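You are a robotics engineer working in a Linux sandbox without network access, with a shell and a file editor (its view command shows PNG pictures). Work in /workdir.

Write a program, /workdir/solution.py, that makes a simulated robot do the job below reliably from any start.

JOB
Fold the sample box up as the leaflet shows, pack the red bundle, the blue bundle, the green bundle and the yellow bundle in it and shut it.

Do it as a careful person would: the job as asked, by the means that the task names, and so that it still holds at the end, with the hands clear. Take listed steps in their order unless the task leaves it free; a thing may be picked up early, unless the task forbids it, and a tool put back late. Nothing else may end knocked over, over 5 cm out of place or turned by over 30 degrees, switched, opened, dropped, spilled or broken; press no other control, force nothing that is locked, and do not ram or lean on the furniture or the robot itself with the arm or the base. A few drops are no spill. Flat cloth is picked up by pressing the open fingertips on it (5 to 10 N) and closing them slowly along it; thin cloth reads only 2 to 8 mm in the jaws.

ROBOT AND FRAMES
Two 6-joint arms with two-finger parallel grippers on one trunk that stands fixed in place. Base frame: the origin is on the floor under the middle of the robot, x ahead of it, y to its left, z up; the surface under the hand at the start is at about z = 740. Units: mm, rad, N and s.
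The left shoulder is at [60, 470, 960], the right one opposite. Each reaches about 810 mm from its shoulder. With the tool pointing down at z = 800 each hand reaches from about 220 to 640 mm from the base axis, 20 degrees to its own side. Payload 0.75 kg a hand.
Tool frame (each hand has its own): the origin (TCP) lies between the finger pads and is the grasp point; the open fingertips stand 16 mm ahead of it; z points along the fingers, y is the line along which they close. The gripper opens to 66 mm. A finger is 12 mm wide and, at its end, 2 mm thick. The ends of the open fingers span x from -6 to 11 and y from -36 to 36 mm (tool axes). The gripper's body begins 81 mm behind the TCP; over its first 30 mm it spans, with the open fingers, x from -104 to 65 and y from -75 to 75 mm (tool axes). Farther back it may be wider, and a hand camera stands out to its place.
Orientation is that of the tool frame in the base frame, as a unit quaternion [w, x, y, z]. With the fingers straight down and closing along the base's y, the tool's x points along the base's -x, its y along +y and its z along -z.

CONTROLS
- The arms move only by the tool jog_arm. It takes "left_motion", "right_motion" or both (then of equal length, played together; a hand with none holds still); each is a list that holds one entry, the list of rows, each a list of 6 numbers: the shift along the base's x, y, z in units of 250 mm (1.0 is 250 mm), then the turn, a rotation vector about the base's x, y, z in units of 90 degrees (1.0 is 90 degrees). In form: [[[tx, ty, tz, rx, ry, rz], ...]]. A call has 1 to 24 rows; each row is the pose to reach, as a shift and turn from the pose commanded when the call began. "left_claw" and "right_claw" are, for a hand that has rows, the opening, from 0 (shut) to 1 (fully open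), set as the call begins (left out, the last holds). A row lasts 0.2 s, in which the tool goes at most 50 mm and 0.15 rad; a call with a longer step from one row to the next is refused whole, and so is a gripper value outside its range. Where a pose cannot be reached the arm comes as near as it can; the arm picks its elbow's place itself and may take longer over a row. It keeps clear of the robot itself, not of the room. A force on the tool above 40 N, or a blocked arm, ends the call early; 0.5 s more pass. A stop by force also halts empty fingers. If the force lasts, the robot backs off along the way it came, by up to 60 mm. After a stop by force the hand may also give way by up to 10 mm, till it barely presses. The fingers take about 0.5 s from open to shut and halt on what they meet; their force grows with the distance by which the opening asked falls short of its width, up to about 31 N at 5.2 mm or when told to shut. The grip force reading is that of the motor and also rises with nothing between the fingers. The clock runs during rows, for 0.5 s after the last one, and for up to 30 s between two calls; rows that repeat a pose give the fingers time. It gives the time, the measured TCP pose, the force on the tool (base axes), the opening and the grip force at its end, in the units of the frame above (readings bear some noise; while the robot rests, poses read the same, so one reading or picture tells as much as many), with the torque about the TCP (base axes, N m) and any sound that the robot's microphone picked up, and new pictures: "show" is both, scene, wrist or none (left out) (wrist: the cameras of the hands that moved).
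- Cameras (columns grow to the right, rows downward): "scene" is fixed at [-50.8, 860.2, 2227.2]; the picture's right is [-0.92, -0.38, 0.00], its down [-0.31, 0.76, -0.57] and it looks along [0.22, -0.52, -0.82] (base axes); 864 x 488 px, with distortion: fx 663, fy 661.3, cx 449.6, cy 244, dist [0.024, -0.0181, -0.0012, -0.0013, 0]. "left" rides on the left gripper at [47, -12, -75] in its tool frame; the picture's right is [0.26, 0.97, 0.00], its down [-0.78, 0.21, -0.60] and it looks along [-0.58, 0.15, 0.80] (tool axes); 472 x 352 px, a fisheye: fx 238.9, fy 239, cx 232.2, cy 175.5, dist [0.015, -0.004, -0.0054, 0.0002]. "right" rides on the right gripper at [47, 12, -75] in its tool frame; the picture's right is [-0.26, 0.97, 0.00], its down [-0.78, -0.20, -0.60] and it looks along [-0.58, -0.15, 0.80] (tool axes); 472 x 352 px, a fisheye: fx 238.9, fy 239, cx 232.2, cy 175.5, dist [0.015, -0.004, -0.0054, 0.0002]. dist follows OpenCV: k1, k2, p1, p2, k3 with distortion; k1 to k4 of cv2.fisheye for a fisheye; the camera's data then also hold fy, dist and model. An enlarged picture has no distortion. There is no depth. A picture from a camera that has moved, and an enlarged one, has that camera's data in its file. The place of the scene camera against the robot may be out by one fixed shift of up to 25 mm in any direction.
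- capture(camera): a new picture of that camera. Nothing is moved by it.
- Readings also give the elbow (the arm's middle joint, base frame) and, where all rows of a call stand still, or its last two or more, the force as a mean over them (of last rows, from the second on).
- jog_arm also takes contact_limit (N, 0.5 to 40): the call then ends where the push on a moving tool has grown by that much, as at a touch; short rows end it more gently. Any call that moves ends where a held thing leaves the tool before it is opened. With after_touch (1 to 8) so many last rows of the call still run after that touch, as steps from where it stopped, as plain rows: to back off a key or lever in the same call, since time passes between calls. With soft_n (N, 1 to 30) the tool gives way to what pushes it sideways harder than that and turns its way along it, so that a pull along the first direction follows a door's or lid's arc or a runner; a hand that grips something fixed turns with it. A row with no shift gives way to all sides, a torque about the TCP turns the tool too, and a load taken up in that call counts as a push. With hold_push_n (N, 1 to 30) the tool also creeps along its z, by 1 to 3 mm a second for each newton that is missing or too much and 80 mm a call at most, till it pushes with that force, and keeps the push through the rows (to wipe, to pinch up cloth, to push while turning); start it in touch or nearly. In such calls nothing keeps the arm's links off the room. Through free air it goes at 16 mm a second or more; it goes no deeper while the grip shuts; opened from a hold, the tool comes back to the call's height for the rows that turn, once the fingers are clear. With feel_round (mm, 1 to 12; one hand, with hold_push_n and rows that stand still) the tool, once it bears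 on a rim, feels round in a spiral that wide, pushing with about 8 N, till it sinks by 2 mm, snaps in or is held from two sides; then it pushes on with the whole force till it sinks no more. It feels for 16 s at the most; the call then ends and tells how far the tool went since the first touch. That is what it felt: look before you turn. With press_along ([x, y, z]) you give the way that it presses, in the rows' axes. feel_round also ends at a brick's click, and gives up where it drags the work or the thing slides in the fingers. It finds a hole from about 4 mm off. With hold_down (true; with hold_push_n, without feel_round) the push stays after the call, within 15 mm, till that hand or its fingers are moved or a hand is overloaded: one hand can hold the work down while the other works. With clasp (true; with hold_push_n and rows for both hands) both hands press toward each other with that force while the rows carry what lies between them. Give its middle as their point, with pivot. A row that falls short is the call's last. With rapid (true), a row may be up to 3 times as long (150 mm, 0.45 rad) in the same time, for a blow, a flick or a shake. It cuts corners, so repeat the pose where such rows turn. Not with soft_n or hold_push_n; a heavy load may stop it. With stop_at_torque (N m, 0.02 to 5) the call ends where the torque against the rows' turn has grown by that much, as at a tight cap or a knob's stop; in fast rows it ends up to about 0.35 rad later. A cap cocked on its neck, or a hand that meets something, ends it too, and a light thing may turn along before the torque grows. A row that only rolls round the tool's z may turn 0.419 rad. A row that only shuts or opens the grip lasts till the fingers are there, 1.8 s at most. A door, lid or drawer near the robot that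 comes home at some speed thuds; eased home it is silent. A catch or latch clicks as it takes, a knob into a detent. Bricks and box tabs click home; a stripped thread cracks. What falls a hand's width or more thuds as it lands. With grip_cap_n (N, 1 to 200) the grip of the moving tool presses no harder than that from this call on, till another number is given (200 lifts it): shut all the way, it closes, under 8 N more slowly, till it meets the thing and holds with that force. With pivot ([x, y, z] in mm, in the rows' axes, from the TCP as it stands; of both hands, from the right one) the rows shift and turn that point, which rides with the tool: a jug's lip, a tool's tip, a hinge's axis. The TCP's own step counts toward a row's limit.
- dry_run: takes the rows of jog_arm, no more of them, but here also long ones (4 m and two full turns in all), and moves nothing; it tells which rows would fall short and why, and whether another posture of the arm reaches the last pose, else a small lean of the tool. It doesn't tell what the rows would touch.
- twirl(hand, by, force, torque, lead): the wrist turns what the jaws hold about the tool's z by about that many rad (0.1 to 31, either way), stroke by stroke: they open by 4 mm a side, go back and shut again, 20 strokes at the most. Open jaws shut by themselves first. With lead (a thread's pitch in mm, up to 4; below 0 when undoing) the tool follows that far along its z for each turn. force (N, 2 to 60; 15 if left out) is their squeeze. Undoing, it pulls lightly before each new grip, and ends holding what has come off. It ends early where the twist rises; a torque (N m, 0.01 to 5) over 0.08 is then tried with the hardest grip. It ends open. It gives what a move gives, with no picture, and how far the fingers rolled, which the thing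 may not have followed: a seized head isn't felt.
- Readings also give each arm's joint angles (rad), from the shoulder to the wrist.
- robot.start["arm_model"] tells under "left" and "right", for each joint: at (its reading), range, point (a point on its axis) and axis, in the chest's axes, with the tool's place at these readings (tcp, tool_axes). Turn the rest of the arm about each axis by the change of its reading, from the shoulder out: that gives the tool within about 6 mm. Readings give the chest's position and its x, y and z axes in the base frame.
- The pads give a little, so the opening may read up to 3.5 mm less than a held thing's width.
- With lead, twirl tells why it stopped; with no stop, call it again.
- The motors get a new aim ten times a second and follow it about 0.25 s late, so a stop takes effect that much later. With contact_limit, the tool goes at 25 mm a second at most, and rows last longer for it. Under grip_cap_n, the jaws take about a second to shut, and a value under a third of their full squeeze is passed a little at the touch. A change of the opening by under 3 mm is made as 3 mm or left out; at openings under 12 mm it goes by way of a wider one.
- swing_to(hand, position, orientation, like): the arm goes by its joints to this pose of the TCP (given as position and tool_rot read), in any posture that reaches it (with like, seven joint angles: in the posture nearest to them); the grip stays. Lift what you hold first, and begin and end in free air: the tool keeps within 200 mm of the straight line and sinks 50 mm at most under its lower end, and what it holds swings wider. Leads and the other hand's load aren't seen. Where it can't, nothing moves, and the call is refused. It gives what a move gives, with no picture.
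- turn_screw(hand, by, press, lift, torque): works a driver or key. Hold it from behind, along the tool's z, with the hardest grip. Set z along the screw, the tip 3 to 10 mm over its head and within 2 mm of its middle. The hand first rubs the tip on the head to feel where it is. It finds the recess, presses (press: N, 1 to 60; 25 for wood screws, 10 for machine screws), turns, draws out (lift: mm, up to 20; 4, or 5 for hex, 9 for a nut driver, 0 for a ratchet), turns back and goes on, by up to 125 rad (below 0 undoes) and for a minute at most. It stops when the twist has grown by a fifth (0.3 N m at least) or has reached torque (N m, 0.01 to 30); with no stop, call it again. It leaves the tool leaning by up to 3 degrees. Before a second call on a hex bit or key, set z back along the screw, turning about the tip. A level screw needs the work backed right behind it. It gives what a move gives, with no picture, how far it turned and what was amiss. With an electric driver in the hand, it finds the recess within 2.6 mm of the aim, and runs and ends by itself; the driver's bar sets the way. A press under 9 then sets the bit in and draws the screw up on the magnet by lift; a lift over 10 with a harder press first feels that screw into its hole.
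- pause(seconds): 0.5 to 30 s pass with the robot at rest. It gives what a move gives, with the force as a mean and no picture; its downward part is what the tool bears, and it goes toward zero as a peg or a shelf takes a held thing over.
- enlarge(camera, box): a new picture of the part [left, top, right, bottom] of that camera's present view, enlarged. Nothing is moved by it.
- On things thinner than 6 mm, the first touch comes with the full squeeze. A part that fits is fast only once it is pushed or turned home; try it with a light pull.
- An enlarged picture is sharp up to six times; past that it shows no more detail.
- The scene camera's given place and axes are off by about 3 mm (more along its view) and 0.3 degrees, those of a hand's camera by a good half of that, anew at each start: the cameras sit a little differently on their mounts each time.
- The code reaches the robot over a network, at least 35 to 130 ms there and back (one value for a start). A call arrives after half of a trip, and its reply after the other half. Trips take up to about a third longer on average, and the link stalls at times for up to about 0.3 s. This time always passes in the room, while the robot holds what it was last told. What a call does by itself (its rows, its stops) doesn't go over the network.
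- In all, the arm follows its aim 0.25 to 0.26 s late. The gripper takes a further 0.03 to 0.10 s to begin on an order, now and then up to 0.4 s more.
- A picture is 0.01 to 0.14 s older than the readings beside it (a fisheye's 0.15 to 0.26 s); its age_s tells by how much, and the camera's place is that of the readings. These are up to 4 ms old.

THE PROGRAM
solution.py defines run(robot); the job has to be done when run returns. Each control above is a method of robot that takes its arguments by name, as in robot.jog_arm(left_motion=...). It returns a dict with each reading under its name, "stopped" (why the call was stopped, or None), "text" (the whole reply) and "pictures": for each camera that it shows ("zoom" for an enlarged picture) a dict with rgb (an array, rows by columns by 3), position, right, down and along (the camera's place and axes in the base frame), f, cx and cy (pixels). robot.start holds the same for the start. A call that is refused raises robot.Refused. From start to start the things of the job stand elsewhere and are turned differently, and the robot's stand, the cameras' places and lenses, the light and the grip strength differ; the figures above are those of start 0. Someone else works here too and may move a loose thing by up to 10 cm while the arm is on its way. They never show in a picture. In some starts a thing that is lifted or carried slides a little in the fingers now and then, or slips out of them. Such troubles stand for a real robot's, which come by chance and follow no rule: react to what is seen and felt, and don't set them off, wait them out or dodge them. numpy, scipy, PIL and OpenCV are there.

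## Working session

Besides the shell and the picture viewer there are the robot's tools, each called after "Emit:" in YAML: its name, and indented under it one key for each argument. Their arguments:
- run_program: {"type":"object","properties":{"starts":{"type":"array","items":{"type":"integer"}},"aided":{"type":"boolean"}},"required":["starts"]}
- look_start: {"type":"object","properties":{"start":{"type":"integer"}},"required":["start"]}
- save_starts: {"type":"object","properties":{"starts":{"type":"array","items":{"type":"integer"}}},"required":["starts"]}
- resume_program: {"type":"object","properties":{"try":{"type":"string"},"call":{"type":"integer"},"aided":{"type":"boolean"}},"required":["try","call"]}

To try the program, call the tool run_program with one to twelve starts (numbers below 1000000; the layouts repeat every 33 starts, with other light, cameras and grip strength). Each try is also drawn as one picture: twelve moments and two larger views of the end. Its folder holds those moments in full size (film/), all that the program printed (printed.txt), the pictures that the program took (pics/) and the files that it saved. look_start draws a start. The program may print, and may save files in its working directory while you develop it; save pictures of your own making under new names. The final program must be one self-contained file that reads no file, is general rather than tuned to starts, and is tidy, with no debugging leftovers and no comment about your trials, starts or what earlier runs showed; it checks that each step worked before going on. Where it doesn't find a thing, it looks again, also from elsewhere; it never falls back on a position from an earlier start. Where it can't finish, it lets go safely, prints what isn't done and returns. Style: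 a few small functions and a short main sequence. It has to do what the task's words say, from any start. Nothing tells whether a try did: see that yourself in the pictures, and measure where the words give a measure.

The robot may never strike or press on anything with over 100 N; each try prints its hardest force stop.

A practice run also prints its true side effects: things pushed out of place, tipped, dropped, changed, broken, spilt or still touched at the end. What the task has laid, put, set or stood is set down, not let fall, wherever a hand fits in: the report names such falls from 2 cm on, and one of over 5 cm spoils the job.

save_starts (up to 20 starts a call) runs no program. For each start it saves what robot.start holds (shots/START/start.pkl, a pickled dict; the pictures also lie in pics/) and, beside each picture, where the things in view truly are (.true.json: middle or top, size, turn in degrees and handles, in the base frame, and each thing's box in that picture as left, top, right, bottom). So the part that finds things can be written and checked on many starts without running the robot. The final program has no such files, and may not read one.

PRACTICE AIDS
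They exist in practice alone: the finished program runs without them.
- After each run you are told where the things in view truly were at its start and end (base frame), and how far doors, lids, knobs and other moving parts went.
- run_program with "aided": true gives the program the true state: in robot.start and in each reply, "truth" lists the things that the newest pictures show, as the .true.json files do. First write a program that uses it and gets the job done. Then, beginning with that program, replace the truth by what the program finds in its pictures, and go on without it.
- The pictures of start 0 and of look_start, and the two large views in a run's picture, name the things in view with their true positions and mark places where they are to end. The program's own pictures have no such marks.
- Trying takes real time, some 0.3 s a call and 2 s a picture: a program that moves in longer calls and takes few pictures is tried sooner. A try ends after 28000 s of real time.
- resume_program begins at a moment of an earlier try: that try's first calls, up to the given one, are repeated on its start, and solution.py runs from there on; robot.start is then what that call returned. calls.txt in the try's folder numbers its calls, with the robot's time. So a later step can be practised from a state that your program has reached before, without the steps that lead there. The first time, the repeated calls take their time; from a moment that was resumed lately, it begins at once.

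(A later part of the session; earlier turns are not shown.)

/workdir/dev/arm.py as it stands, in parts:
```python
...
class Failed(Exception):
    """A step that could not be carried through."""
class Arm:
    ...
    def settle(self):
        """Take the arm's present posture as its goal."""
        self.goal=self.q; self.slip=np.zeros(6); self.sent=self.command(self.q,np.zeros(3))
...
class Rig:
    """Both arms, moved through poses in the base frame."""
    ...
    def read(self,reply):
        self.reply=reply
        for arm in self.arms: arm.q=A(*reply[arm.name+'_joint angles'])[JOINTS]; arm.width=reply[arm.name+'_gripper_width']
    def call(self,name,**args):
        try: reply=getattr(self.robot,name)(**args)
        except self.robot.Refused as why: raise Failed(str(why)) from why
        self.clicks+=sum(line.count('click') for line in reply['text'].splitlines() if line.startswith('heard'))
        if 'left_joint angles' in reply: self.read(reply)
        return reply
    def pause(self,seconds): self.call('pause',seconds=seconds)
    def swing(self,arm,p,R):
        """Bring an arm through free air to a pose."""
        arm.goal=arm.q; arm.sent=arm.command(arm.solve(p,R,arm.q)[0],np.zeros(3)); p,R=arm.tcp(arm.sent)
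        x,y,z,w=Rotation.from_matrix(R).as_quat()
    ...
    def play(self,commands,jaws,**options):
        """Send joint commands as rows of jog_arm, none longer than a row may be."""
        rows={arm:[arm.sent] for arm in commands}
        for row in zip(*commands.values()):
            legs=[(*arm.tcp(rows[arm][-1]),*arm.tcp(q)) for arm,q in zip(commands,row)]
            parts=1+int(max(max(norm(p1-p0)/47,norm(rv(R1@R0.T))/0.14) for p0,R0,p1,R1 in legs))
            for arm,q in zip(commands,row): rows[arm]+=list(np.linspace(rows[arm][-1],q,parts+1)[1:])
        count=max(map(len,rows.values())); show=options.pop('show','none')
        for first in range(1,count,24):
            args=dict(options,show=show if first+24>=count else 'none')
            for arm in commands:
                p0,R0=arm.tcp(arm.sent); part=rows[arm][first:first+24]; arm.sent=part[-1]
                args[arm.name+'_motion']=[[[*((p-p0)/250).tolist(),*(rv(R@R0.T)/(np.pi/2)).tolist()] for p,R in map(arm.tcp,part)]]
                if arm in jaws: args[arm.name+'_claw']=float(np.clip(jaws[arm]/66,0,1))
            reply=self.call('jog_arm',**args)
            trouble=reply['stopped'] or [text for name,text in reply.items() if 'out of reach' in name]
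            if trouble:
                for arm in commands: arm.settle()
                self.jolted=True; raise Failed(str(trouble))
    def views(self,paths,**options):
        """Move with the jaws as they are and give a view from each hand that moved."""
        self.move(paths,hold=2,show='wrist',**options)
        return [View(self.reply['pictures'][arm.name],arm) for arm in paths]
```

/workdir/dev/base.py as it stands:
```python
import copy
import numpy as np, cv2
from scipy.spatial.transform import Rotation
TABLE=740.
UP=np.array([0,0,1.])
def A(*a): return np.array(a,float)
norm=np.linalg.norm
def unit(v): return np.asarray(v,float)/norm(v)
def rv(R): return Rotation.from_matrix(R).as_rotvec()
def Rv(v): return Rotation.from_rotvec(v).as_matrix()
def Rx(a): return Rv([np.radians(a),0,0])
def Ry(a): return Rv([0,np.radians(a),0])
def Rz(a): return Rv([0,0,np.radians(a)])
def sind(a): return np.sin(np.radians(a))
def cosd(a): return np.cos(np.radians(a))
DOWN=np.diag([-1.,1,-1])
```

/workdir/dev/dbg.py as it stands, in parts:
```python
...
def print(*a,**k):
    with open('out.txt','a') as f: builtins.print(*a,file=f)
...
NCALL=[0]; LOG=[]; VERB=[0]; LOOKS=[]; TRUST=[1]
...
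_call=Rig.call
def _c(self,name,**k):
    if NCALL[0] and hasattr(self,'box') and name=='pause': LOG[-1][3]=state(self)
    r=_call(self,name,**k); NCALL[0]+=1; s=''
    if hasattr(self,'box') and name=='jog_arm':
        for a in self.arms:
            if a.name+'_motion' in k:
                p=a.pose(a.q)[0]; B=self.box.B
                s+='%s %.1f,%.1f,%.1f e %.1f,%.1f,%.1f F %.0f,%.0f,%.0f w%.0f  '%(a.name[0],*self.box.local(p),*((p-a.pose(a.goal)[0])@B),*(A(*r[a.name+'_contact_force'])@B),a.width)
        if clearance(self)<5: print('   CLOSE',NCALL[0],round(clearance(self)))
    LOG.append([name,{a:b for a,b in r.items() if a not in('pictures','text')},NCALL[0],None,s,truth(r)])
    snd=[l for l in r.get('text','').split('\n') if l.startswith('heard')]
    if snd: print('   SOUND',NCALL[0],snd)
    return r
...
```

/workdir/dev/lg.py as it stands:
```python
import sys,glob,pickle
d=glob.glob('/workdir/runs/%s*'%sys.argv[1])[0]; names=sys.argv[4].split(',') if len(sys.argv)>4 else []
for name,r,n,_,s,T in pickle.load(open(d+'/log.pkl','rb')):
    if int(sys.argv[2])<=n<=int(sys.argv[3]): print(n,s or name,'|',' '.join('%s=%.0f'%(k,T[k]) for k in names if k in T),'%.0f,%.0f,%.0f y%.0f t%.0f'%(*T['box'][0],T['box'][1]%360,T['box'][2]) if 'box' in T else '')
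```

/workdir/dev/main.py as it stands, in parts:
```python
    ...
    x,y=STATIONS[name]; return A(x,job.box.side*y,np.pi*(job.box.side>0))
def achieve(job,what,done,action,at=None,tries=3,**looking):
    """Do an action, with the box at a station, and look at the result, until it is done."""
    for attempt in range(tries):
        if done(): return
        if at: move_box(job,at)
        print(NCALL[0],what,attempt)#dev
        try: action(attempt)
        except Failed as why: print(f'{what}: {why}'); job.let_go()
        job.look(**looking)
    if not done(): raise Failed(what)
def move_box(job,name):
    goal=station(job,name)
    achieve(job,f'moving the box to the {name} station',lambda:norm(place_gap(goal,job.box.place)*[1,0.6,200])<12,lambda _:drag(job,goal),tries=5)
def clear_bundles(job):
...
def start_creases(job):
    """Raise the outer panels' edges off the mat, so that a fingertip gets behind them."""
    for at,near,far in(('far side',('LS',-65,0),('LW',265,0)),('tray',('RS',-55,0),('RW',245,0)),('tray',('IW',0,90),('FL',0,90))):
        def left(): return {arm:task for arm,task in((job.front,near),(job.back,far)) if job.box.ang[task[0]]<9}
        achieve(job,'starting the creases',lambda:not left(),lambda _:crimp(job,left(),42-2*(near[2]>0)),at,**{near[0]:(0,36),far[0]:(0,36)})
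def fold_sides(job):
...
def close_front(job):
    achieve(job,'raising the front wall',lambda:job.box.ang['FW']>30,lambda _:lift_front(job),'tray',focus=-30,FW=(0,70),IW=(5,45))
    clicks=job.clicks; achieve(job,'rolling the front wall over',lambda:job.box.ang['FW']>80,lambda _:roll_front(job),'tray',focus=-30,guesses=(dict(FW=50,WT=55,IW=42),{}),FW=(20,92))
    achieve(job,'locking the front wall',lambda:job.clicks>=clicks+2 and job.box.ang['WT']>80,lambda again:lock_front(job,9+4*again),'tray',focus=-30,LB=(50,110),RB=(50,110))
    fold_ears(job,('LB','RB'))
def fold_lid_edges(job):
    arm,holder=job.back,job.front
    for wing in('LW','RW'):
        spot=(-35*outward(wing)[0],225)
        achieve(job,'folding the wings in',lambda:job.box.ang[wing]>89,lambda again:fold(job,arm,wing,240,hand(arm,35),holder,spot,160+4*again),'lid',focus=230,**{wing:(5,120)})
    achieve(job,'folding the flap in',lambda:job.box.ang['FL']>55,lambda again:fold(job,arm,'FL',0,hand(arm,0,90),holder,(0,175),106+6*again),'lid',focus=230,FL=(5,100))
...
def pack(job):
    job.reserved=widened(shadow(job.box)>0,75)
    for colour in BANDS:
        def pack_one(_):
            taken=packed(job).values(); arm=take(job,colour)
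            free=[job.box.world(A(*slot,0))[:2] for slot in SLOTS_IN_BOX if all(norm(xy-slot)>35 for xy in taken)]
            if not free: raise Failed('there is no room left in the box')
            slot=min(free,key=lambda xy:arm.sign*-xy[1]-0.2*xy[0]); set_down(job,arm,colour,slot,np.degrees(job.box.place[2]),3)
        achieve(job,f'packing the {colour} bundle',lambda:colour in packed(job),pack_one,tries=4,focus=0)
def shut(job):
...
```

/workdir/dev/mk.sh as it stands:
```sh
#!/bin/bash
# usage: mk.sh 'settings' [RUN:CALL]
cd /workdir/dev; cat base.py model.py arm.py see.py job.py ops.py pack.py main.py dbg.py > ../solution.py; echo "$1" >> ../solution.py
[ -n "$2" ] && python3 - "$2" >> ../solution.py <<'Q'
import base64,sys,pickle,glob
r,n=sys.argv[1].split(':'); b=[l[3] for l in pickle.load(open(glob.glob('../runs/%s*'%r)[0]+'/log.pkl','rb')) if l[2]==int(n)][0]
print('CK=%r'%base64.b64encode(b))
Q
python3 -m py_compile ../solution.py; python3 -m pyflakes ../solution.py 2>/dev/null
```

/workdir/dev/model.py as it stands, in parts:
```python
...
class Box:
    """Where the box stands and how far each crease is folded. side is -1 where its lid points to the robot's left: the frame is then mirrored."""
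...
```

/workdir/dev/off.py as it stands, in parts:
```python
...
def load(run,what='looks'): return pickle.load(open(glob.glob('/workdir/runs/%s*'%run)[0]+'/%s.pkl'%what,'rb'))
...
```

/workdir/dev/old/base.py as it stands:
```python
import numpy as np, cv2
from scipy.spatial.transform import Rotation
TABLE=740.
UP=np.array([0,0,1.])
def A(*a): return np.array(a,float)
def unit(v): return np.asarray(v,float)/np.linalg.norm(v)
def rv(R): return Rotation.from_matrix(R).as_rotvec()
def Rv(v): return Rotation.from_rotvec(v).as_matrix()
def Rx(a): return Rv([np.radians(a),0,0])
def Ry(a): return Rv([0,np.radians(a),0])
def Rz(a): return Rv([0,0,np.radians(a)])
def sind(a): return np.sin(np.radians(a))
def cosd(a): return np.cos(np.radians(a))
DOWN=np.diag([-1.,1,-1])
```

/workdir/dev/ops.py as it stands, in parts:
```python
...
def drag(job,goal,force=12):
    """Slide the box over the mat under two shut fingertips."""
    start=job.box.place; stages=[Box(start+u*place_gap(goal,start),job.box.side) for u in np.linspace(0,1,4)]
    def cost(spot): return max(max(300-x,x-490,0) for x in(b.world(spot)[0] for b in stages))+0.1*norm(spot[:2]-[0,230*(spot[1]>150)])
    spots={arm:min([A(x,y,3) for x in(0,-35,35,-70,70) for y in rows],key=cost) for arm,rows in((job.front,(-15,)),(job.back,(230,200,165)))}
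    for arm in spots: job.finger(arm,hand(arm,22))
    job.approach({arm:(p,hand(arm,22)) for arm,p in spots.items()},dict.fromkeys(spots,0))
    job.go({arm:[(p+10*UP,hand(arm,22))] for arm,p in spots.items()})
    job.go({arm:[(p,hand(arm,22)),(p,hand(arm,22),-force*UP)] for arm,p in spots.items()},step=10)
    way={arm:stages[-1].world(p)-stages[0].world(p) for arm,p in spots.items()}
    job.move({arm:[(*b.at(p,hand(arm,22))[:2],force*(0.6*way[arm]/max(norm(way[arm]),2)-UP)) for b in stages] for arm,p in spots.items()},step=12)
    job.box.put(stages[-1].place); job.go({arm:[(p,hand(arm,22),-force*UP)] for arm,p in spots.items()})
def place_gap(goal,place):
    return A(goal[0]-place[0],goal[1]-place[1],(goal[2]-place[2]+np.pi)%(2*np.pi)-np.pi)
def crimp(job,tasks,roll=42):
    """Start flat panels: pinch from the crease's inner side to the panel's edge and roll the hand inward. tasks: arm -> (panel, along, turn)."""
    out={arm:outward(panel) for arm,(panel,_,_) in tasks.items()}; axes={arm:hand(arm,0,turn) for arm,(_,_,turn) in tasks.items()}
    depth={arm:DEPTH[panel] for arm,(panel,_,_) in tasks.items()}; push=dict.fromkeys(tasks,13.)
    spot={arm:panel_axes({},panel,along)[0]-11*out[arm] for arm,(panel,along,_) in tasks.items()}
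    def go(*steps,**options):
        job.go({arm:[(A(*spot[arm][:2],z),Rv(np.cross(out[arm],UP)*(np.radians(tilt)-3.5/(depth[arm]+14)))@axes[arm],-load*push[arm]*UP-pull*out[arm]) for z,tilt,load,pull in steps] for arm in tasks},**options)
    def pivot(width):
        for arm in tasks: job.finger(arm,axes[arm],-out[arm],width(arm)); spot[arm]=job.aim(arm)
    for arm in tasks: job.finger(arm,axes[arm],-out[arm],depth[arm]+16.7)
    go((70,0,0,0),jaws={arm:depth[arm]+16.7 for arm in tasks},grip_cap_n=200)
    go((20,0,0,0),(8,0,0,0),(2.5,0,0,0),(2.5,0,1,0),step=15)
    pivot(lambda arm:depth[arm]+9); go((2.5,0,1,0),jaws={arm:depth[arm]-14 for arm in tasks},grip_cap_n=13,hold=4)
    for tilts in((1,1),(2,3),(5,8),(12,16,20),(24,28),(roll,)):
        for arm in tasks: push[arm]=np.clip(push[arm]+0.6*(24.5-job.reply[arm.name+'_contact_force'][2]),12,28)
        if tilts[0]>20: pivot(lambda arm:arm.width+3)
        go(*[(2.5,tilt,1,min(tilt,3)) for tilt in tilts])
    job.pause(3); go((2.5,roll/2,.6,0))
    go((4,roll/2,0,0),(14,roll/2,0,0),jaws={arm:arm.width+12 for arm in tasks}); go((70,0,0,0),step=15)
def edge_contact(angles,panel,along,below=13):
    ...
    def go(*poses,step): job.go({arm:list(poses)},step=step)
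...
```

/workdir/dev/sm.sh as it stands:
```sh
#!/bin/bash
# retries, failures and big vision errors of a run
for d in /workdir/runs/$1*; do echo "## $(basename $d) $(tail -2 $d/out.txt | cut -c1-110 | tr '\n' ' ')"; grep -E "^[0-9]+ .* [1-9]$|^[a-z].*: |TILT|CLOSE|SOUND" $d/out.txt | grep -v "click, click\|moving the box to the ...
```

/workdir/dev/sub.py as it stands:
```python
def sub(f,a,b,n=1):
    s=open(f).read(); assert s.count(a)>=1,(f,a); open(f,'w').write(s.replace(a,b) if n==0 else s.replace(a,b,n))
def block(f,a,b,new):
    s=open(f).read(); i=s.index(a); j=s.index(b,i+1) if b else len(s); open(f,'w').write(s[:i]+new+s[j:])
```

```bash
cd /workdir/dev; for r in "36 33 35" "36 41 43" "36 49 51" "36 57 59" "71 49 51"; do set -- $r; python3 lg.py 068_start$1 $2 $3 | cut -c1-150; echo; done; grep -h -A1 "moving the box to the far" ../runs/068_start{71,50}/out.txt | cut -c1-70; grep -n "^5[01] " ../runs/068_start44/calls.txt | cut -c1-400;  python3 - <<'E'
import pickle
L={l[2]:l for l in pickle.load(open('/workdir/runs/068_start44/log.pkl','rb'))}
print({k:v for k,v in L[50][1].items() if k!='truth'})
E
```

```text
33 l 1.3,-17.7,1.5 e 1.3,-2.7,-1.5 F 0,-1,19 w0  r 0.9,232.1,1.6 e 0.9,2.1,-1.4 F -1,5,23 w0   |  429,21,741 y152 t0
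34 l 71.2,-19.6,1.5 e 5.2,-3.6,-1.5 F -13,-2,13 w0  r -49.5,200.3,1.8 e -3.3,-1.5,-1.2 F 12,9,17 w0   |  409,46,741 y167 t0
35 l 3.5,-21.0,1.8 e 3.5,-6.0,-1.2 F 1,-4,14 w0  r -4.2,230.1,1.7 e -4.2,0.1,-1.3 F -0,-1,16 w0   |  409,46,741 y167 t0

41 l 1.1,-17.8,1.4 e 1.0,-2.7,-1.6 F 1,0,19 w0  r 0.4,233.3,2.2 e 0.4,3.3,-0.8 F 1,6,23 w0   |  409,46,741 y167 t0
42 l 42.4,-14.4,1.9 e 7.3,-2.0,-1.1 F -13,2,11 w0  r -24.2,225.8,2.2 e -3.6,-0.5,-0.8 F 14,6,19 w0   |  399,51,741 y173 t0
43 l 7.1,-19.4,1.2 e 7.1,-4.4,-1.8 F 4,-4,14 w0  r -3.5,230.9,1.7 e -3.5,0.9,-1.3 F 1,1,16 w0   |  399,51,741 y173 t0

49 l 0.8,-18.1,1.8 e 0.8,-3.1,-1.2 F -1,1,21 w0  r 1.9,232.0,2.1 e 1.9,2.0,-0.9 F 1,2,23 w0   |  399,51,741 y173 t0
50 l 30.3,-13.3,1.1 e 8.0,-1.3,-1.9 F -13,2,12 w0  r -9.2,233.6,1.7 e -3.2,2.3,-1.3 F 14,3,19 w0   |  393,51,741 y177 t0
51 l 8.0,-17.0,1.3 e 8.0,-2.0,-1.7 F 2,-2,14 w0  r -3.1,233.1,1.5 e -3.1,3.1,-1.5 F 5,5,17 w0   |  393,51,741 y177 t0

57 l -0.0,-17.2,2.2 e -0.0,-2.2,-0.8 F 2,-3,19 w0  r 1.8,233.4,2.2 e 1.8,3.4,-0.8 F 5,5,23 w0   |  393,51,741 y177 t0
58 l 22.8,-15.8,1.6 e 7.0,-1.9,-1.4 F -13,3,11 w0  r 6.5,233.5,1.5 e 4.7,2.8,-1.5 F 2,4,24 w0   |  386,51,741 y177 t0
59 l 6.6,-17.8,1.1 e 6.6,-2.8,-1.9 F 3,-2,13 w0  r 4.0,232.4,1.4 e 4.0,2.4,-1.6 F 8,7,27 w0   |  386,51,741 y177 t0

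49 l 74.7,49.0,2.9 e 3.2,-0.3,-0.1 F -14,-6,15 w0  r -35.7,272.5,1.8 e -0.6,2.6,-1.2 F 11,4,23 w0   |  415,52,741 y172 t0
50 l 3.8,-17.2,3.5 e 3.8,-2.2,0.5 F -1,0,9 w0  r 0.0,232.1,2.3 e 0.0,2.1,-0.7 F 6,4,21 w0   |  415,52,741 y172 t0
51 l 1.8,-8.6,92.8 e 1.8,-0.1,-2.2 F 0,-0,-6 w0  r -1.7,226.2,93.4 e -1.7,2.7,-1.6 F 1,-0,-6 w0   |  415,52,742 y172 t0

45 moving the box to the far side station 0
   look 53 404,55,172.8 d(-10.8,2.8,0.8)
53 moving the box to the far side station 1
   look 61 389,52,176.5 d(-10.9,2.6,0.5)
61 moving the box to the far side station 2
   look 69 379,49,178.7 d(-10.5,3.3,0.7)
--
31 moving the box to the far side station 0
   look 39 394,48,165.7 d(1.6,0.0,-0.3)
39 moving the box to the far side station 1
   look 47 383,48,172.4 d(0.9,-0.7,-0.6)
47 moving the box to the far side station 2
   look 55 376,51,176.6 d(1.6,-0.3,-0.4)
--
71 moving the box to the far side station 0
   look 79 375,48,178.3 d(1.3,0.3,-0.7)
50:50 118.6 s pause
51:51 120.2 s jog_arm
{'stopped': 'stopped (right hand): the force on the tool passed its limit at 40 N (the readings are from after the stop); the commanded pose is now the measured one', 't': 118.6, 'left_position': [470.4, 90.2, 772.3], 'left_tool_rot': [0.245, 0.719, 0.599, 0.255], 'left_contact_force': [-0.1, -0.8, 2.5], 'left_mean force': [0.05, -0.11, 29.74], 'left_wrist_torque': [0.04, 0.09, -0.07], 'left_gripper_width': 36.8, 'left_grasp_force': 0.0, 'left_joint angles': [0.925, 0.768, 0.0, 1.588, -1.15, 0.579, 0.11], 'left_elbow': [210.9, 269.0, 1134.0], 'right_position': [456.7, -203.2, 765.0], 'right_tool_rot': [-0.231, 0.687, -0.65, 0.229], 'right_contact_force': [-3.8, -2.8, 3.9], 'right_mean force': [-4.09, -5.83, 39.17], 'right_wrist_torque': [0.01, 0.07, 0.04], 'right_gripper_width': 29.3, 'right_grasp_force':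 0.0, 'right_joint angles': [0.764, 0.595, 0.0, 1.974, -1.464, 0.426, 0.476], 'right_elbow': [217.0, -319.0, 1174.7], 'chest position': [-0.3, 0.0, 960.0], 'chest axes': [[1.0, 0.0, 0.0003], [0.0, 1.0, 0.0], [-0.0003, 0.0, 1.0]], 'stops so far': '1, the hardest at 40 N', 'stopped (right hand)': 'the force on the tool passed its limit at 40 N (the readings are from after the stop); the commanded pose is now the measured one'}
```

```bash
cd /workdir/dev; python3 - <<'E'
from sub import *
sub('arm.py',"""        if 'left_joint angles' in reply: self.read(reply)
        return reply
""","""        self.read(reply)
        trouble=reply['stopped'] or [text for key,text in reply.items() if 'out of reach' in key]
        if trouble:
            for arm in self.arms: arm.settle()
            self.jolted=True; raise Failed(str(trouble))
""")
block('arm.py',"            reply=self.call('jog_arm',**args)","    def views","            self.call('jog_arm',**args)\n")
sub('dbg.py',"""    r=_call(self,name,**k); NCALL[0]+=1; s=''
""","""    err=None
    try: _call(self,name,**k)
    except Failed as e: err=e
    r=self.reply; NCALL[0]+=1; s=''
""")
sub('dbg.py',"""    return r
Rig.call""","""    if err: raise err
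Rig.call""")
sub('ops.py',"push=dict.fromkeys(tasks,13.)","push=dict.fromkeys(tasks,13.); limit=dict.fromkeys(tasks,roll)")
sub('ops.py',"(np.radians(tilt)-3.5/","(np.radians(min(tilt,limit[arm]))-3.5/")
sub('ops.py',"""        go(*[(2.5,tilt,1,min(tilt,3)) for tilt in tilts])
""","""        go(*[(2.5,tilt,1,min(tilt,3)) for tilt in tilts])
        limit.update({arm:min(limit[arm],tilts[-1]) for arm in tasks if arm.width<depth[arm]-8})
""")
sub('ops.py',"Box(start+u*place_gap(goal,start),job.box.side)","Box(start+u*place_gap(goal,start)*[1,1,1.35],job.box.side)")
sub('main.py',"lambda _:drag(job,goal),tries=5)","lambda _:drag(job,goal),tries=8)")
sub('main.py',"job.box.ang[task[0]]<9}","job.box.ang[task[0]]<13}")
sub('main.py',"at,**{near[0]:(0,36),far[0]:(0,36)})","at,**{near[0]:(0,40),far[0]:(0,40)})")
sub('main.py',"at=None,tries=3,","at=None,tries=4,")
sub('main.py',",tries=4,focus",",focus",0)
sub('main.py',"160+4*again","163+3*again")
sub('main.py',"9+4*again","11+3*again")
E
grep -h -E "held|grip" ../runs/068*/out.txt | cut -c4-40 | tr '\n' ';' | tr -s ' '; grep -h -E "^[0-9]+ (packing|setting).* [1-9]$" ../runs/068*/out.txt
```

```text
grip 44.2;held [-1.7 0.5 -0. ] 44.2;grip 44.2;held [-2.4 -0.4 -0. ] 44.2;grip 44.2;held [1.6 1.2 0. ] 44.2;grip 44.2;held [0.2 0.4 0. ] 44.2;grip 44.2;held [-0.8 1. -0. ] 44.2;grip 44.2;held [-2.2 -1.9 0. ] 44.2;rting the creases: stopped in row 5 (;grip 44.2;held [ 2. 1.5 -0. ] 44.2;grip 44.2;held [-3.2 1.6 0. ] 44.2;grip 44.2;held [-5.6 -2.7 0.2] 44.2;grip 44.2;held [-3.5 -1. 0. ] 44.2;grip 44.3;held [-0.6 -0.4 -0. ] 44.3;grip 44.3;held [-2.8 -0.2 0. ] 44.3;grip 44.3;held [-2.4 -0.3 0.1] 44.3;grip 45.0;held [ 0. 0.9 -0. ] 44.6;grip 44.3;held [-5.4 -1.6 0. ] 44.3;grip 44.3;held [-4.8 2. 0. ] 44.3;grip 44.3;held [1.4 1. 0. ] 44.3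;grip 44.3;held [-4.3 -2.6 0.1] 44.3;grip 44.3;held [-3.6 -1.1 -0. ] 44.3;grip 44.1;held [ 0.4 -0. -0. ] 44.1;grip 44.1;held [-0.2 -0.5 -0. ] 44.1;grip 44.1;held [-3.2 0.5 0. ] 44.1;grip 44.1;held [-5.1 -1.1 0.3] 44.1;grip 44.1;held [-3.2 -0.3 -0. ] 44.1;grip 44.0;held [-0. -1.6 -0. ] 44.0;grip 44.2;held [0.9 2.4 0. ] 44.2;grip 44.0;held [-2.8 0.1 -0. ] 44.0;grip 44.4;held [-2.5 -1.9 0. ] 44.4;grip 44.0;held [-2.3 -2.2 0. ] 44.0;grip 44.0;held [-0.5 0.4 -0. ] 44.0;grip 44.0;held [-3.9 -0.7 -0. ] 44.0;grip 44.4;held [-2.8 -0.5 -0. ] 44.4;grip 44.0;held [ 0.3 -0.1 0. ] 44.0;grip 44.0;held [-5.1 -1.3 0.2] 44.0;grip 44.0;held [-2.6 0.7 0. ] 44.0;grip 44.1;held [-1.4 -1.6 -0. ] 44.1;grip 44.1;held [-5.8 0.4 0. ] 44.1;grip 44.1;held [-4.6 0.5 -0. ] 44.1;grip 44.1;held [-5.2 -2.5 0.1] 44.1;grip 44.1;held [-2.6 -0.3 0. ] 44.1;grip 44.1;held [-0.3 0.4 0. ] 44.1;grip 44.1;held [-1.5 -0.3 -0. ] 44.1;grip 44.1;held [-3.4 1.5 0. ] 44.1;grip 44.1;held [ 0.7 -3.5 -0.4] 44.1;grip 44.1;held [-10.6 -0.9 -0. ] 44.1;grip 44.1;held [-3.2 -0.2 -0. ] 44.1;grip 44.1;held [-1.3 -2.2 -0. ] 44.1;grip 44.5;held [-4.6 0.1 0. ] 44.5;grip 44.1;held [-0.7 -1.3 0. ] 44.1;grip 44.5;held [-5.6 -2.1 0.2] 44.5;grip 44.1;held [-0.9 -1. 0. ] 44.1;grip 44.2;held [ 0.9 -1. 0. ] 44.2;grip 44.2;held [-3.4 0.2 0. ] 44.2;grip 44.2;held [-3.6 0.5 -0. ] 44.2;grip 44.2;held [-4.1 0.1 -0. ] 44.2;grip 44.2;held [-5.5 -1.1 0.2] 44.2;grip 44.2;held [-1.6 -0.3 -0. ] 44.2;
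```

```bash
cd /workdir/dev; ./mk.sh ''; python3 fake.py 22 1 | tail -2; cat fake.py | cut -c1-260; ls ../runs/068_start51/pics | head -4; cat ../runs/068_start51/pics/$(ls ../runs/068_start51/pics | grep json | sed -n 5p) | cut -c1-500; python3 -c "import black" ; python3 -c "import autopep8"; python3 -c "import pycodestyle"; python3 -c "import pyflakes"; python3 --version
```

```text
# kinematic dry check of the whole sequence: no pictures, perfect robot
import sys,pickle,os
os.chdir('/tmp'); open('out.txt','w').close()
src=open('/workdir/solution.py').read(); exec(src)
S=pickle.load(open('/workdir/shots/%s/start.pkl'%(sys.argv[1] if len(sys.argv)>1 else 22),'rb'))
class Fake:
    start=S
    class Refused(Exception): pass
job=JOB[0]=Job(Fake); side=int(sys.argv[2]) if len(sys.argv)>2 else 1
WORST=[]
def play(self,commands,jaws,**o):
    for a in commands:
        a.q=a.goal; a.sent=commands[a][-1]
        if a in jaws: a.width=45 if jaws[a]==0 and o.get('grip_cap_n')==18 else min(jaws[a],66)
    NCALL[0]+=1; c=clearance(self)
    if c<12: print('CLOSE',round(c),sys._getframe(4).f_code.co_name,sys._getframe(2).f_lineno)
Rig.play=play; Rig.pause=lambda s,t:None
def views(self,paths,**o): self.move(paths,**o); return []
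Rig.views=views
job.box=Box((466,52*side,3.18 if side>0 else -0.04),side); job.front,job.back=job.arms[::side]; job.front.end,job.back.end=1,-1
for a in job.arms: a.q=a.goal=a.solve(A(350,a.sign*200,1000),DOWN,a.q)[0]
likeness=lambda b,v:b.ang["FW"]+b.ang["BW"]; track=lambda v,g,r:(g,v); looked=lambda *a:None
_crimp=crimp
def crimp(job,tasks,roll):
    _crimp(job,tasks,roll)
    for t in tasks.values(): job.box.ang[t[0]]=15
_lock=lock_front
def lock_front(job,s): _lock(job,s); job.clicks+=2
job.look()
for step in STEPS[2:8]: step(job); print(step.__name__,'ok')
job.bundles={}
for a in job.arms:
    for x,y,z in LOOKOUTS: job.move({a:route(job,a,A(x,a.sign*y),z)})
    for xy,ax in(((690,148),0),((265,312),30),((549,257),10),((435,564),100),((600,420),90)):
        xy=A(xy[0],xy[1]*a.sign); tw=twist_for(a,xy,ax) if xy[0]<650 else 0
        job.move({a:route(job,a,xy,100 if xy[0]<650 else 50,tw)+[reaching(a,xy,6 if xy[0]<650 else 24,tw)]}); job.rise([a],50)
        for slot in SLOTS_IN_BOX:
            p=job.box.world(A(*slot,0))[:2]; tw=twist_for(a,p,0); job.move({a:route(job,a,p,50,tw)+[reaching(a,p,9,tw)]}); job.rise([a],80)
    job.move({a:route(job,a,A(300,a.sign*400),200)})
job.look(0); shut(job)
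print(open('out.txt').read().count('cannot reach'),'unreachable',*[l for l in open('out.txt') if 'cannot' in l])
000_left.json
000_left.png
000_right.json
000_right.png
{"position": [389.1, -176.3, 1010.9], "right": [-0.9672, 0.2542, 0.0017], "down": [0.205, 0.7762, 0.5963], "along": [0.1503, 0.577, -0.8028], "f": 238.9, "cx": 232.2, "cy": 175.5, "fy": 239.0, "dist": [0.015, -0.004, -0.0054, 0.0002], "model": "fisheye", "age_s": 0.222}
Python 3.13.15Traceback (most recent call last):
  File "<string>", line 1, in <module>
    import black
ModuleNotFoundError: No module named 'black'
Traceback (most recent call last):
  File "<string>", line 1, in <module>
    import autopep8
ModuleNotFoundError: No module named 'autopep8'
Traceback (most recent call last):
  File "<string>", line 1, in <module>
    import pycodestyle
ModuleNotFoundError: No module named 'pycodestyle'
Traceback (most recent call last):
  File "<string>", line 1, in <module>
    import pyflakes
ModuleNotFoundError: No module named 'pyflakes'
```

Emit:
run_program:
  starts: [44,52,94]
  aided: true

```text
start 44: the program ran to its end; ended at 1024 s after 462 calls; force stops 0; side effects: none; picture: runs/069_start44/film.png
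truly, at the start (base frame, mm): sample box middle [404.0, 6.0, 741.0], turned 158.0 degrees; bundle middle [324.0, 365.0, 752.0], turned 112.0 degrees; sample box inside top [403.0, 5.0, 743.0], turned 158.0 degrees; bundle middle [581.0, 294.0, 752.0], turned 105.0 degrees; bundle middle [396.0, -512.0, 752.0], turned -48.0 degrees; bundle middle [589.0, -443.0, 752.0], turned -176.0 degrees; sample box right front ear middle [336.0, 161.0, 741.0], turned to -0.0 degrees (shut 90.0, open 0.0); sample box front wall middle [448.0, 114.0, 741.0], turned to -0.0 degrees (shut 90.0, open 0.0); sample box wall top middle [458.0, 140.0, 741.0], turned to -0.0 degrees (shut 90.0, open 0.0); sample box inner wall middle [469.0, 165.0, 741.0], turned to 0.0 degrees (shut 90.0, open 0.0); sample box back wall middle [360.0, -101.0, 741.0], turned to -0.0 degrees (shut 90.0, open 0.0); sample box right side middle [292.0, 52.0, 741.0], turned to 0.0 degrees (shut 90.0, open 0.0); sample box lid middle [318.0, -204.0, 741.0], turned to 0.0 degrees (shut 90.0, open 0.0); sample box left lid wing middle [420.0, -249.0, 741.0], turned to 0.0 degrees (shut 90.0, open 0.0); sample box left back ear middle [472.0, -146.0, 741.0], turned to 0.0 degrees (shut 90.0, open 0.0); sample box left front ear middle [560.0, 70.0, 741.0], turned to -0.0 degrees (shut 90.0, open 0.0)
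truly, at the end (base frame, mm): sample box inside top [396.0, 20.0, 743.0], turned 180.0 degrees; sample box wall top middle [396.0, 110.0, 791.0], turned to 88.8 degrees (shut 90.0, open 0.0); sample box lid flap middle [396.0, 102.0, 770.0], turned to 87.1 degrees (shut 90.0, open 0.0); sample box front wall middle [396.0, 113.0, 766.0], turned to 89.4 degrees (shut 90.0, open 0.0); sample box inner wall middle [396.0, 106.0, 767.0], turned to 90.3 degrees (shut 90.0, open 0.0); sample box back wall middle [396.0, -71.0, 766.0], turned to 87.5 degrees (shut 90.0, open 0.0); sample box lid middle [396.0, 14.0, 790.0], turned to 92.5 degrees (shut 90.0, open 0.0); sample box right lid wing middle [304.0, 18.0, 771.0], turned to 89.2 degrees (shut 90.0, open 0.0); sample box right side middle [300.0, 21.0, 766.0], turned to 90.7 degrees (shut 90.0, open 0.0); sample box left side middle [492.0, 21.0, 766.0], turned to 90.0 degrees (shut 90.0, open 0.0); leaflet middle [749.0, -48.0, 873.0], turned -80.0 degrees
truly, parts that move: sample box right front ear turns from 90 (shut) to 0 (open) degrees: -0 at the start, -55.9 to 153.9 on the way, 89.6 at the end; sample box front wall turns from 90 (shut) to 0 (open) degrees: -0 at the start, -0.1 to 90.5 on the way, 89.4 at the end; sample box wall top turns from 90 (shut) to 0 (open) degrees: -0 at the start, -0.1 to 97.7 on the way, 88.8 at the end; sample box inner wall turns from 90 (shut) to 0 (open) degrees: 0 at the start, 0 to 108.7 on the way, 90.3 at the end; sample box back wall turns from 90 (shut) to 0 (open) degrees: -0 at the start, -0.1 to 90.6 on the way, 87.5 at the end; sample box right side turns from 90 (shut) to 0 (open) degrees: 0 at the start, 0 to 154 on the way, 90.7 at the end; sample box lid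 turns from 90 (shut) to 0 (open) degrees: 0 at the start, -0.8 to 92.5 on the way, 92.5 at the end; sample box left lid wing turns from 90 (shut) to 0 (open) degrees: 0 at the start, 0 to 160.6 on the way, 93.4 at the end

start 52: the program ran to its end; ended at 1110 s after 500 calls; force stops 0; side effects: none; picture: runs/069_start52/film.png
truly, at the start (base frame, mm): sample box middle [471.0, 48.0, 741.0], turned -180.0 degrees; bundle middle [394.0, 378.0, 752.0], turned -57.0 degrees; sample box inside top [471.0, 47.0, 743.0], turned -180.0 degrees; bundle middle [603.0, 317.0, 752.0], turned 173.0 degrees; bundle middle [289.0, -259.0, 752.0], turned 100.0 degrees; bundle middle [428.0, -421.0, 752.0], turned -117.0 degrees; sample box right back ear middle [350.0, -68.0, 741.0], turned to 0.0 degrees (shut 90.0, open 0.0); sample box right lid wing middle [361.0, -182.0, 741.0], turned to 0.0 degrees (shut 90.0, open 0.0); sample box back wall middle [471.0, -68.0, 741.0], turned to -0.0 degrees (shut 90.0, open 0.0); sample box right side middle [350.0, 48.0, 741.0], turned to 0.0 degrees (shut 90.0, open 0.0); sample box lid middle [472.0, -179.0, 741.0], turned to 0.0 degrees (shut 90.0, open 0.0); sample box right front ear middle [350.0, 166.0, 741.0], turned to -0.0 degrees (shut 90.0, open 0.0); sample box lid flap middle [472.0, -285.0, 741.0], turned to 0.0 degrees (shut 90.0, open 0.0); sample box front wall middle [471.0, 165.0, 741.0], turned to -0.0 degrees (shut 90.0, open 0.0); sample box wall top middle [471.0, 193.0, 741.0], turned to -0.0 degrees (shut 90.0, open 0.0); sample box inner wall middle [471.0, 220.0, 741.0], turned to 0.0 degrees (shut 90.0, open 0.0)
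truly, at the end (base frame, mm): sample box wall top middle [386.0, 104.0, 790.0], turned to 91.1 degrees (shut 90.0, open 0.0); sample box lid flap middle [386.0, 96.0, 770.0], turned to 87.3 degrees (shut 90.0, open 0.0); sample box front wall middle [386.0, 107.0, 766.0], turned to 89.4 degrees (shut 90.0, open 0.0); sample box inner wall middle [386.0, 100.0, 766.0], turned to 88.1 degrees (shut 90.0, open 0.0); sample box back wall middle [388.0, -77.0, 766.0], turned to 87.8 degrees (shut 90.0, open 0.0); sample box lid middle [387.0, 8.0, 790.0], turned to 92.4 degrees (shut 90.0, open 0.0); sample box right side middle [291.0, 14.0, 766.0], turned to 91.5 degrees (shut 90.0, open 0.0); sample box left side middle [483.0, 16.0, 766.0], turned to 91.5 degrees (shut 90.0, open 0.0); leaflet middle [742.0, 43.0, 873.0], turned -87.0 degrees
truly, parts that move: sample box right back ear turns from 90 (shut) to 0 (open) degrees: 0 at the start, -68.1 to 166.5 on the way, 93.4 at the end; sample box right lid wing turns from 90 (shut) to 0 (open) degrees: 0 at the start, 0 to 169.7 on the way, 89.7 at the end; sample box back wall turns from 90 (shut) to 0 (open) degrees: -0 at the start, -0.1 to 90.7 on the way, 87.8 at the end; sample box right side turns from 90 (shut) to 0 (open) degrees: 0 at the start, 0 to 157.7 on the way, 91.5 at the end; sample box lid turns from 90 (shut) to 0 (open) degrees: 0 at the start, -0.8 to 92.4 on the way, 92.4 at the end; sample box right front ear turns from 90 (shut) to 0 (open) degrees: -0 at the start, -68.2 to 153 on the way, 89.6 at the end; sample box lid flap turns from 90 (shut) to 0 (open) degrees: 0 at the start, 0 to 115.7 on the way, 87.3 at the end; sample box front wall turns from 90 (shut) to 0 (open) degrees: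 -0 at the start, -0.1 to 90.5 on the way, 89.4 at the end

start 94: the program ran to its end; ended at 761 s after 355 calls; force stops 0; side effects: none; picture: runs/069_start94/film.png
truly, at the start (base frame, mm): sample box middle [409.0, -71.0, 741.0], turned 31.0 degrees; bundle middle [633.0, 291.0, 752.0], turned 128.0 degrees; sample box inside top [408.0, -69.0, 743.0], turned 31.0 degrees; bundle middle [427.0, 497.0, 752.0], turned 52.0 degrees; bundle middle [392.0, -345.0, 752.0], turned -71.0 degrees; bundle middle [620.0, -361.0, 752.0], turned -169.0 degrees; sample box lid middle [293.0, 125.0, 741.0], turned to -0.0 degrees (shut 90.0, open 0.0); sample box left front ear middle [365.0, -234.0, 741.0], turned to -0.0 degrees (shut 90.0, open 0.0); sample box right lid wing middle [387.0, 184.0, 741.0], turned to 0.0 degrees (shut 90.0, open 0.0); sample box back wall middle [350.0, 29.0, 741.0], turned to -0.0 degrees (shut 90.0, open 0.0); sample box left side middle [305.0, -133.0, 741.0], turned to 0.0 degrees (shut 90.0, open 0.0); sample box front wall middle [468.0, -171.0, 741.0], turned to -0.0 degrees (shut 90.0, open 0.0); sample box right back ear middle [454.0, 90.0, 741.0], turned to 0.0 degrees (shut 90.0, open 0.0); sample box wall top middle [483.0, -195.0, 741.0], turned to -0.0 degrees (shut 90.0, open 0.0); sample box lid flap middle [239.0, 216.0, 741.0], turned to 0.0 degrees (shut 90.0, open 0.0); sample box inner wall middle [497.0, -218.0, 741.0], turned to -0.0 degrees (shut 90.0, open 0.0)
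truly, at the end (base frame, mm): sample box middle [388.0, -14.0, 741.0], turned -1.0 degrees; bundle middle [566.0, 275.0, 752.0], turned 125.0 degrees; sample box inside top [388.0, -12.0, 743.0], turned -1.0 degrees; bundle middle [427.0, 497.0, 752.0], turned 52.0 degrees; bundle middle [392.0, -345.0, 752.0], turned -71.0 degrees; bundle middle [620.0, -361.0, 752.0], turned -169.0 degrees; sample box right lid wing middle [480.0, 183.0, 834.0], turned to 97.0 degrees (shut 90.0, open 0.0); sample box lid flap middle [391.0, 263.0, 884.0], turned to 59.9 degrees (shut 90.0, open 0.0); sample box lid middle [391.0, 191.0, 816.0], turned to -0.8 degrees (shut 90.0, open 0.0); sample box right back ear middle [458.0, 73.0, 766.0], turned to 91.5 degrees (shut 90.0, open 0.0); sample box left lid wing middle [298.0, 185.0, 834.0], turned to 89.3 degrees (shut 90.0, open 0.0); sample box back wall middle [390.0, 99.0, 755.0], turned to 34.0 degrees (shut 90.0, open 0.0); carton middle [830.0, 430.0, 795.0], turned -94.0 degrees; sample box wall top middle [387.0, -102.0, 791.0], turned to 89.0 degrees (shut 90.0, open 0.0); sample box right side middle [485.0, -15.0, 766.0], turned to 90.0 degrees (shut 90.0, open 0.0); sample box front wall middle [387.0, -105.0, 766.0], turned to 89.4 degrees (shut 90.0, open 0.0)
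truly, parts that move: sample box lid turns from 90 (shut) to 0 (open) degrees: -0 at the start, -0.8 to 10.6 on the way, -0.8 at the end; sample box left front ear turns from 90 (shut) to 0 (open) degrees: -0 at the start, -68.6 to 152.6 on the way, 89.6 at the end; sample box right lid wing turns from 90 (shut) to 0 (open) degrees: 0 at the start, 0 to 166.9 on the way, 97 at the end; sample box back wall turns from 90 (shut) to 0 (open) degrees: -0 at the start, -0.1 to 90.6 on the way, 34 at the end; sample box left side turns from 90 (shut) to 0 (open) degrees: 0 at the start, 0 to 157.8 on the way, 90.7 at the end; sample box front wall turns from 90 (shut) to 0 (open) degrees: -0 at the start, -0.1 to 90.5 on the way, 89.4 at the end; sample box right back ear turns from 90 (shut) to 0 (open) degrees: 0 at the start, -72.7 to 161.2 on the way, 91.5 at the end; sample box wall top turns from 90 (shut) to 0 (open) degrees: -0 at the start, -0.2 to 97.4 on the way, 89 at the end
```

```bash
cd /workdir/dev; ./sm.sh 069; tail -16 ../runs/069_start94/out.txt | cut -c1-170; python3 lg.py 069_start94 336 355 | cut -c1-130
```

```text
## 069_start44 DONE FW=89 WT=89 IW=90 BW=88 LD=92 FL=87 RF=90 RB=91 LF=90 LB=91 396,21,741 y180 t0 wall 729 calls 462 t 1024 
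48 starting the creases 1;88 starting the creases 1;
## 069_start52 DONE FW=89 WT=91 IW=88 BW=88 LD=92 FL=87 RB=93 RW=90 LF=90 LB=91 387,15,741 y181 t0 wall 748 calls 500 t 1110 
159 folding the sides up 1;360 folding the wings in 1;
## 069_start94 FAILED the left arm cannot reach [441. 131. 973.] FW=89 WT=89 BW=34 LD=-1 FL=60 RW=89 LS=90 LB=92 LW=97 388,-1 wall 549 calls 355 t 761 
packing the red bundle: the left arm cannot reach [569. 273. 778.];
   fold FL 19 109 168 5 FL=106 400,-150,742 y1 t0
   look 324 403,-148,0.6 d(3.0,2.3,-0.4) FL=64/60
== 7 raise_back call 324 t 686
324 moving the box to the packing station 0
   look 332 390,-15,359.1 d(2.3,0.2,0.1)
332 raising the back wall 0
   look 345 391,-14,359.2 d(2.7,0.2,0.2) BW=36 LD=-4/-1
== 8 pack call 345 t 732
   seen  r 637,290,128(4,-1,0)
345 packing the red bundle 0
   seen  r 637,290,128(4,-1,0)
   seen  r 634,294,130(1,3,2)
   seen  r 569,273,125(3,-2,-0) b 427,494,57(0,-3,5)
packing the red bundle: the left arm cannot reach [569. 273. 778.]
FAILED the left arm cannot reach [441. 131. 973.] FW=89 WT=89 BW=34 LD=-1 FL=60 RW=89 LS=90 LB=92 LW=97 388,-14,741 y359 t0
wall 549 calls 355 t 761
336 l 92.0,234.1,18.5 e -0.1,2.1,0.0 F -0,-0,5 w30   |  388,-14,741 y359 t0
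337 l 92.6,234.3,17.8 e 0.5,2.3,-0.7 F 3,2,6 w2   |  388,-14,741 y359 t0
338 l 91.9,62.0,139.0 e -0.2,1.3,1.5 F 9,19,2 w2   |  388,-14,741 y359 t0
339 pause |  388,-14,741 y359 t0
340 l 92.3,150.3,129.0 e 0.2,-3.7,2.3 F -7,-10,-2 w2   |  388,-14,741 y359 t0
341 l 93.3,152.7,128.0 e 1.2,-1.3,1.3 F -4,-7,-2 w30   |  388,-14,741 y359 t0
342 l 92.2,116.0,149.9 e 0.1,0.9,0.8 F 5,9,-0 w30   |  388,-14,741 y359 t0
343 l 92.2,111.7,211.0 e 0.1,-1.0,0.1 F -1,-0,-7 w30  r -10.6,-2.7,209.1 e -0.6,1.5,-1.8 F -0,1,-5 w50   |  388,-14,741 y359 t0
344 l -49.1,205.7,245.7 e -1.4,-0.1,-0.1 F 11,5,-4 w66  r 46.9,-86.0,245.0 e -0.8,-0.2,-0.8 F -8,8,0 w66   |  388,-14,741 y359 t0
345 l 51.3,204.6,246.6 e -1.0,0.4,0.7 F -10,-6,2 w66  r -52.9,-85.3,244.8 e -0.6,-1.1,-1.1 F 13,-10,-4 w66   |  388,-14,741 y359 t
346 l -174.2,328.7,158.0 e 0.2,1.3,-0.3 F 16,4,-1 w66  r 84.5,-387.1,202.3 e -0.6,0.4,2.3 F -7,3,2 w66   |  388,-14,741 y359 t0
347 l -174.7,328.5,158.6 e -0.3,1.1,0.3 F 16,3,-2 w66  r 85.2,-387.5,202.4 e 0.2,-0.1,2.4 F -7,3,1 w66   |  388,-14,741 y359 t0
348 l -239.3,311.0,46.3 e -0.0,-0.4,1.3 F 17,4,2 w20   |  388,-14,741 y359 t0
349 l -169.2,292.3,23.1 e 0.9,0.9,-0.9 F -15,-3,4 w20   |  388,-14,741 y359 t0
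350 l -170.7,291.8,97.5 e -0.7,0.4,-2.5 F -1,-0,-6 w20   |  388,-14,741 y359 t0
351 l -171.2,291.8,179.6 e -1.2,0.5,-3.0 F -15,-5,0 w65  r 86.2,-388.4,201.0 e 1.2,-0.9,1.0 F -5,2,1 w66   |  388,-14,741 y359 t0
352 l -172.1,292.8,179.8 e -2.0,1.5,-2.8 F -11,-3,-0 w65  r 85.9,-389.2,201.0 e 0.9,-1.7,1.0 F -1,0,-1 w66   |  388,-14,741 y359 t
353 l -172.1,292.8,179.8 e 0.0,0.0,0.0 F -12,-3,-0 w65  r 85.9,-389.2,201.0 e 0.0,0.0,-0.0 F -1,-0,-0 w66   |  388,-14,741 y359 t0
354 l -172.1,292.8,179.8 e 0.0,0.0,0.0 F -10,-3,0 w65  r 86.1,-388.7,201.0 e 0.1,0.5,-0.0 F -1,-1,-0 w66   |  388,-14,741 y359 t0
355 l -169.6,295.0,200.8 e 0.8,0.3,2.9 F -1,-0,-4 w65  r 83.7,-388.0,201.0 e 0.1,0.5,-0.0 F -2,-1,-0 w66   |  388,-14,741 y359 t0
```

```bash
cd /workdir/dev; python3 - <<'E'
import pickle,glob,re,numpy as np
S=pickle.load(open('/workdir/shots/22/start.pkl','rb')); print(np.round(S['arm_model']['left']['range'],2).tolist())
for d in ['068_start51','069_start94','068_start36']:
    L={l[2]:l for l in pickle.load(open('/workdir/runs/'+d+'/log.pkl','rb'))}
    ns=[int(n) for n in re.findall(r'look (\d+)',open('/workdir/runs/'+d+'/out.txt').read())]
    print(d,' '.join('%.1f/%.1f'%(L[n-2][1]['left_joint angles'][6],L[n-2][1]['right_joint angles'][6]) for n in ns), '| at look %.1f/%.1f'%(L[ns[3]][1]['left_joint angles'][6],L[ns[3]][1]['right_joint angles'][6]))
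E
grep -A2 "folding the sides\|folding the wings" ../runs/069_start52/out.txt | cut -c1-100; grep -A1 "starting the creases" ../runs/069_start44/out.txt | cut -c1-100; grep -h -A1 "moving the box to the far" ../runs/069*/out.txt | cut -c1-60
```

```text
[[-3.05, 3.05], [-1.82, 1.22], [0.0, 0.0], [0.03, 3.11], [-3.05, 3.05], [-1.83, 2.2], [-3.05, 3.05]]
068_start51 -0.1/0.1 -0.1/-2.8 -0.8/-1.0 -1.1/-1.3 -1.1/-1.3 -1.0/-1.0 -1.1/-1.3 -0.6/-0.6 0.5/0.4 -1.3/-1.0 -1.1/-1.3 -1.4/-1.0 -1.5/-0.9 -1.6/-0.9 -1.3/-1.1 -1.3/-1.2 0.6/-1.0 0.7/-1.1 -0.8/-0.8 -1.3/-1.0 -1.0/-1.4 -1.0/-1.5 -1.2/0.7 -1.0/-1.4 -1.1/-0.5 0.8/0.0 0.9/0.0 -0.0/0.9 -0.1/1.0 0.8/-1.5 | at look -0.9/-1.0
069_start94 -0.0/-0.0 -1.4/-0.8 -1.3/-1.0 -1.1/-0.9 -1.3/-1.1 -0.6/-0.5 0.4/0.6 -1.1/-1.3 -1.0/-1.4 -1.3/-1.1 -1.0/-1.5 -1.0/-1.6 -1.2/-1.2 -1.2/-1.2 -1.1/0.7 -1.1/0.7 -0.7/-0.8 -1.0/-1.3 -1.4/-1.0 -1.5/-1.0 0.7/-1.2 -1.4/-0.9 -0.6/-1.1 | at look -0.8/-1.0
068_start36 0.0/0.3 -0.8/-1.0 -1.0/-1.2 -1.0/-1.2 -1.0/-1.2 -1.0/-1.2 -1.0/-1.2 -0.8/-0.9 -0.8/-1.0 -1.0/-1.2 -0.8/-0.9 -1.0/-1.2 0.6/0.5 -1.3/-1.0 -1.3/-0.9 -1.4/-0.9 -1.5/-0.9 -1.2/-1.1 -1.2/-1.1 0.7/-1.0 0.7/-1.0 -0.8/-0.8 -0.8/-0.8 -1.3/-1.0 -0.9/-1.4 -0.9/-1.5 -1.1/0.8 -0.9/-1.4 -1.0/-0.5 0.9/0.1 1.0/0.1 0.0/1.0 0.0/1.1 0.9/-1.5 | at look -0.8/-0.9
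110 folding the sides up 0
   fold LS 17 152 440 13 LS=160 406,45,741 y180 t0
   look 134 408,52,179.9 d(2.1,7.0,-0.1) LS=92/94 LF=-38/-40 LB=-39/-40
134 folding the sides up 0
   fold RS 21 154 362 14 RS=147 409,45,741 y179 t0
   look 159 411,52,179.5 d(2.2,6.8,0.5) RS=86/87 RF=-13/-14 RB=-12/-14
159 folding the sides up 1
   fold RS 86 159 375 9 RS=158 410,44,741 y179 t0
   look 179 413,50,179.6 d(2.7,6.4,0.6) RS=93/93 RF=-35/-36 RB=-35/-36
--
317 folding the wings in 0
   fold LW 14 172 84 6 LW=168 398,137,742 y180 t0
   look 334 403,142,179.7 d(3.5,5.4,-0.3) LW=98/98
334 folding the wings in 0
   fold RW 18 164 94 7 RW=154 405,136,742 y179 t0
   look 352 409,142,179.6 d(3.8,5.7,0.6) RW=88/89
--
360 folding the wings in 1
   fold RW 87 173 159 3 RW=170 390,145,742 y179 t0
   look 374 394,151,179.5 d(4.2,5.0,0.5) RW=100/100
32 starting the creases 0
   look 48 381,51,178.8 d(-3.4,-0.3,-0.2) LS=12/10 LW=12/10
48 starting the creases 1
   look 64 376,51,178.6 d(-3.5,-0.8,-0.4) LS=28/27 LW=27/26
--
72 starting the creases 0
   look 88 407,49,179.5 d(-3.4,-0.4,-0.5) RS=22/20 RW=3/3
88 starting the creases 1
   look 104 409,49,179.3 d(-3.7,-0.6,0.3) RS=23/20 RW=20/22
104 starting the creases 0
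   look 120 410,49,179.2 d(-3.3,0.0,0.2) IW=16/18 FL=20/20
16 moving the box to the far side station 0
   look 24 385,48,175.1 d(-3.0,-0.3,0.1)
24 moving the box to the far side station 1
   look 32 379,51,178.9 d(-3.2,-0.4,-0.1)
--
46 moving the box to the far side station 0
   look 54 383,53,179.9 d(3.1,6.5,-0.1)
--
16 moving the box to the far side station 0
   look 24 392,-59,1.2 d(3.3,0.1,-0.8)
24 moving the box to the far side station 1
   look 32 374,-50,359.2 d(2.8,0.0,0.2)
```

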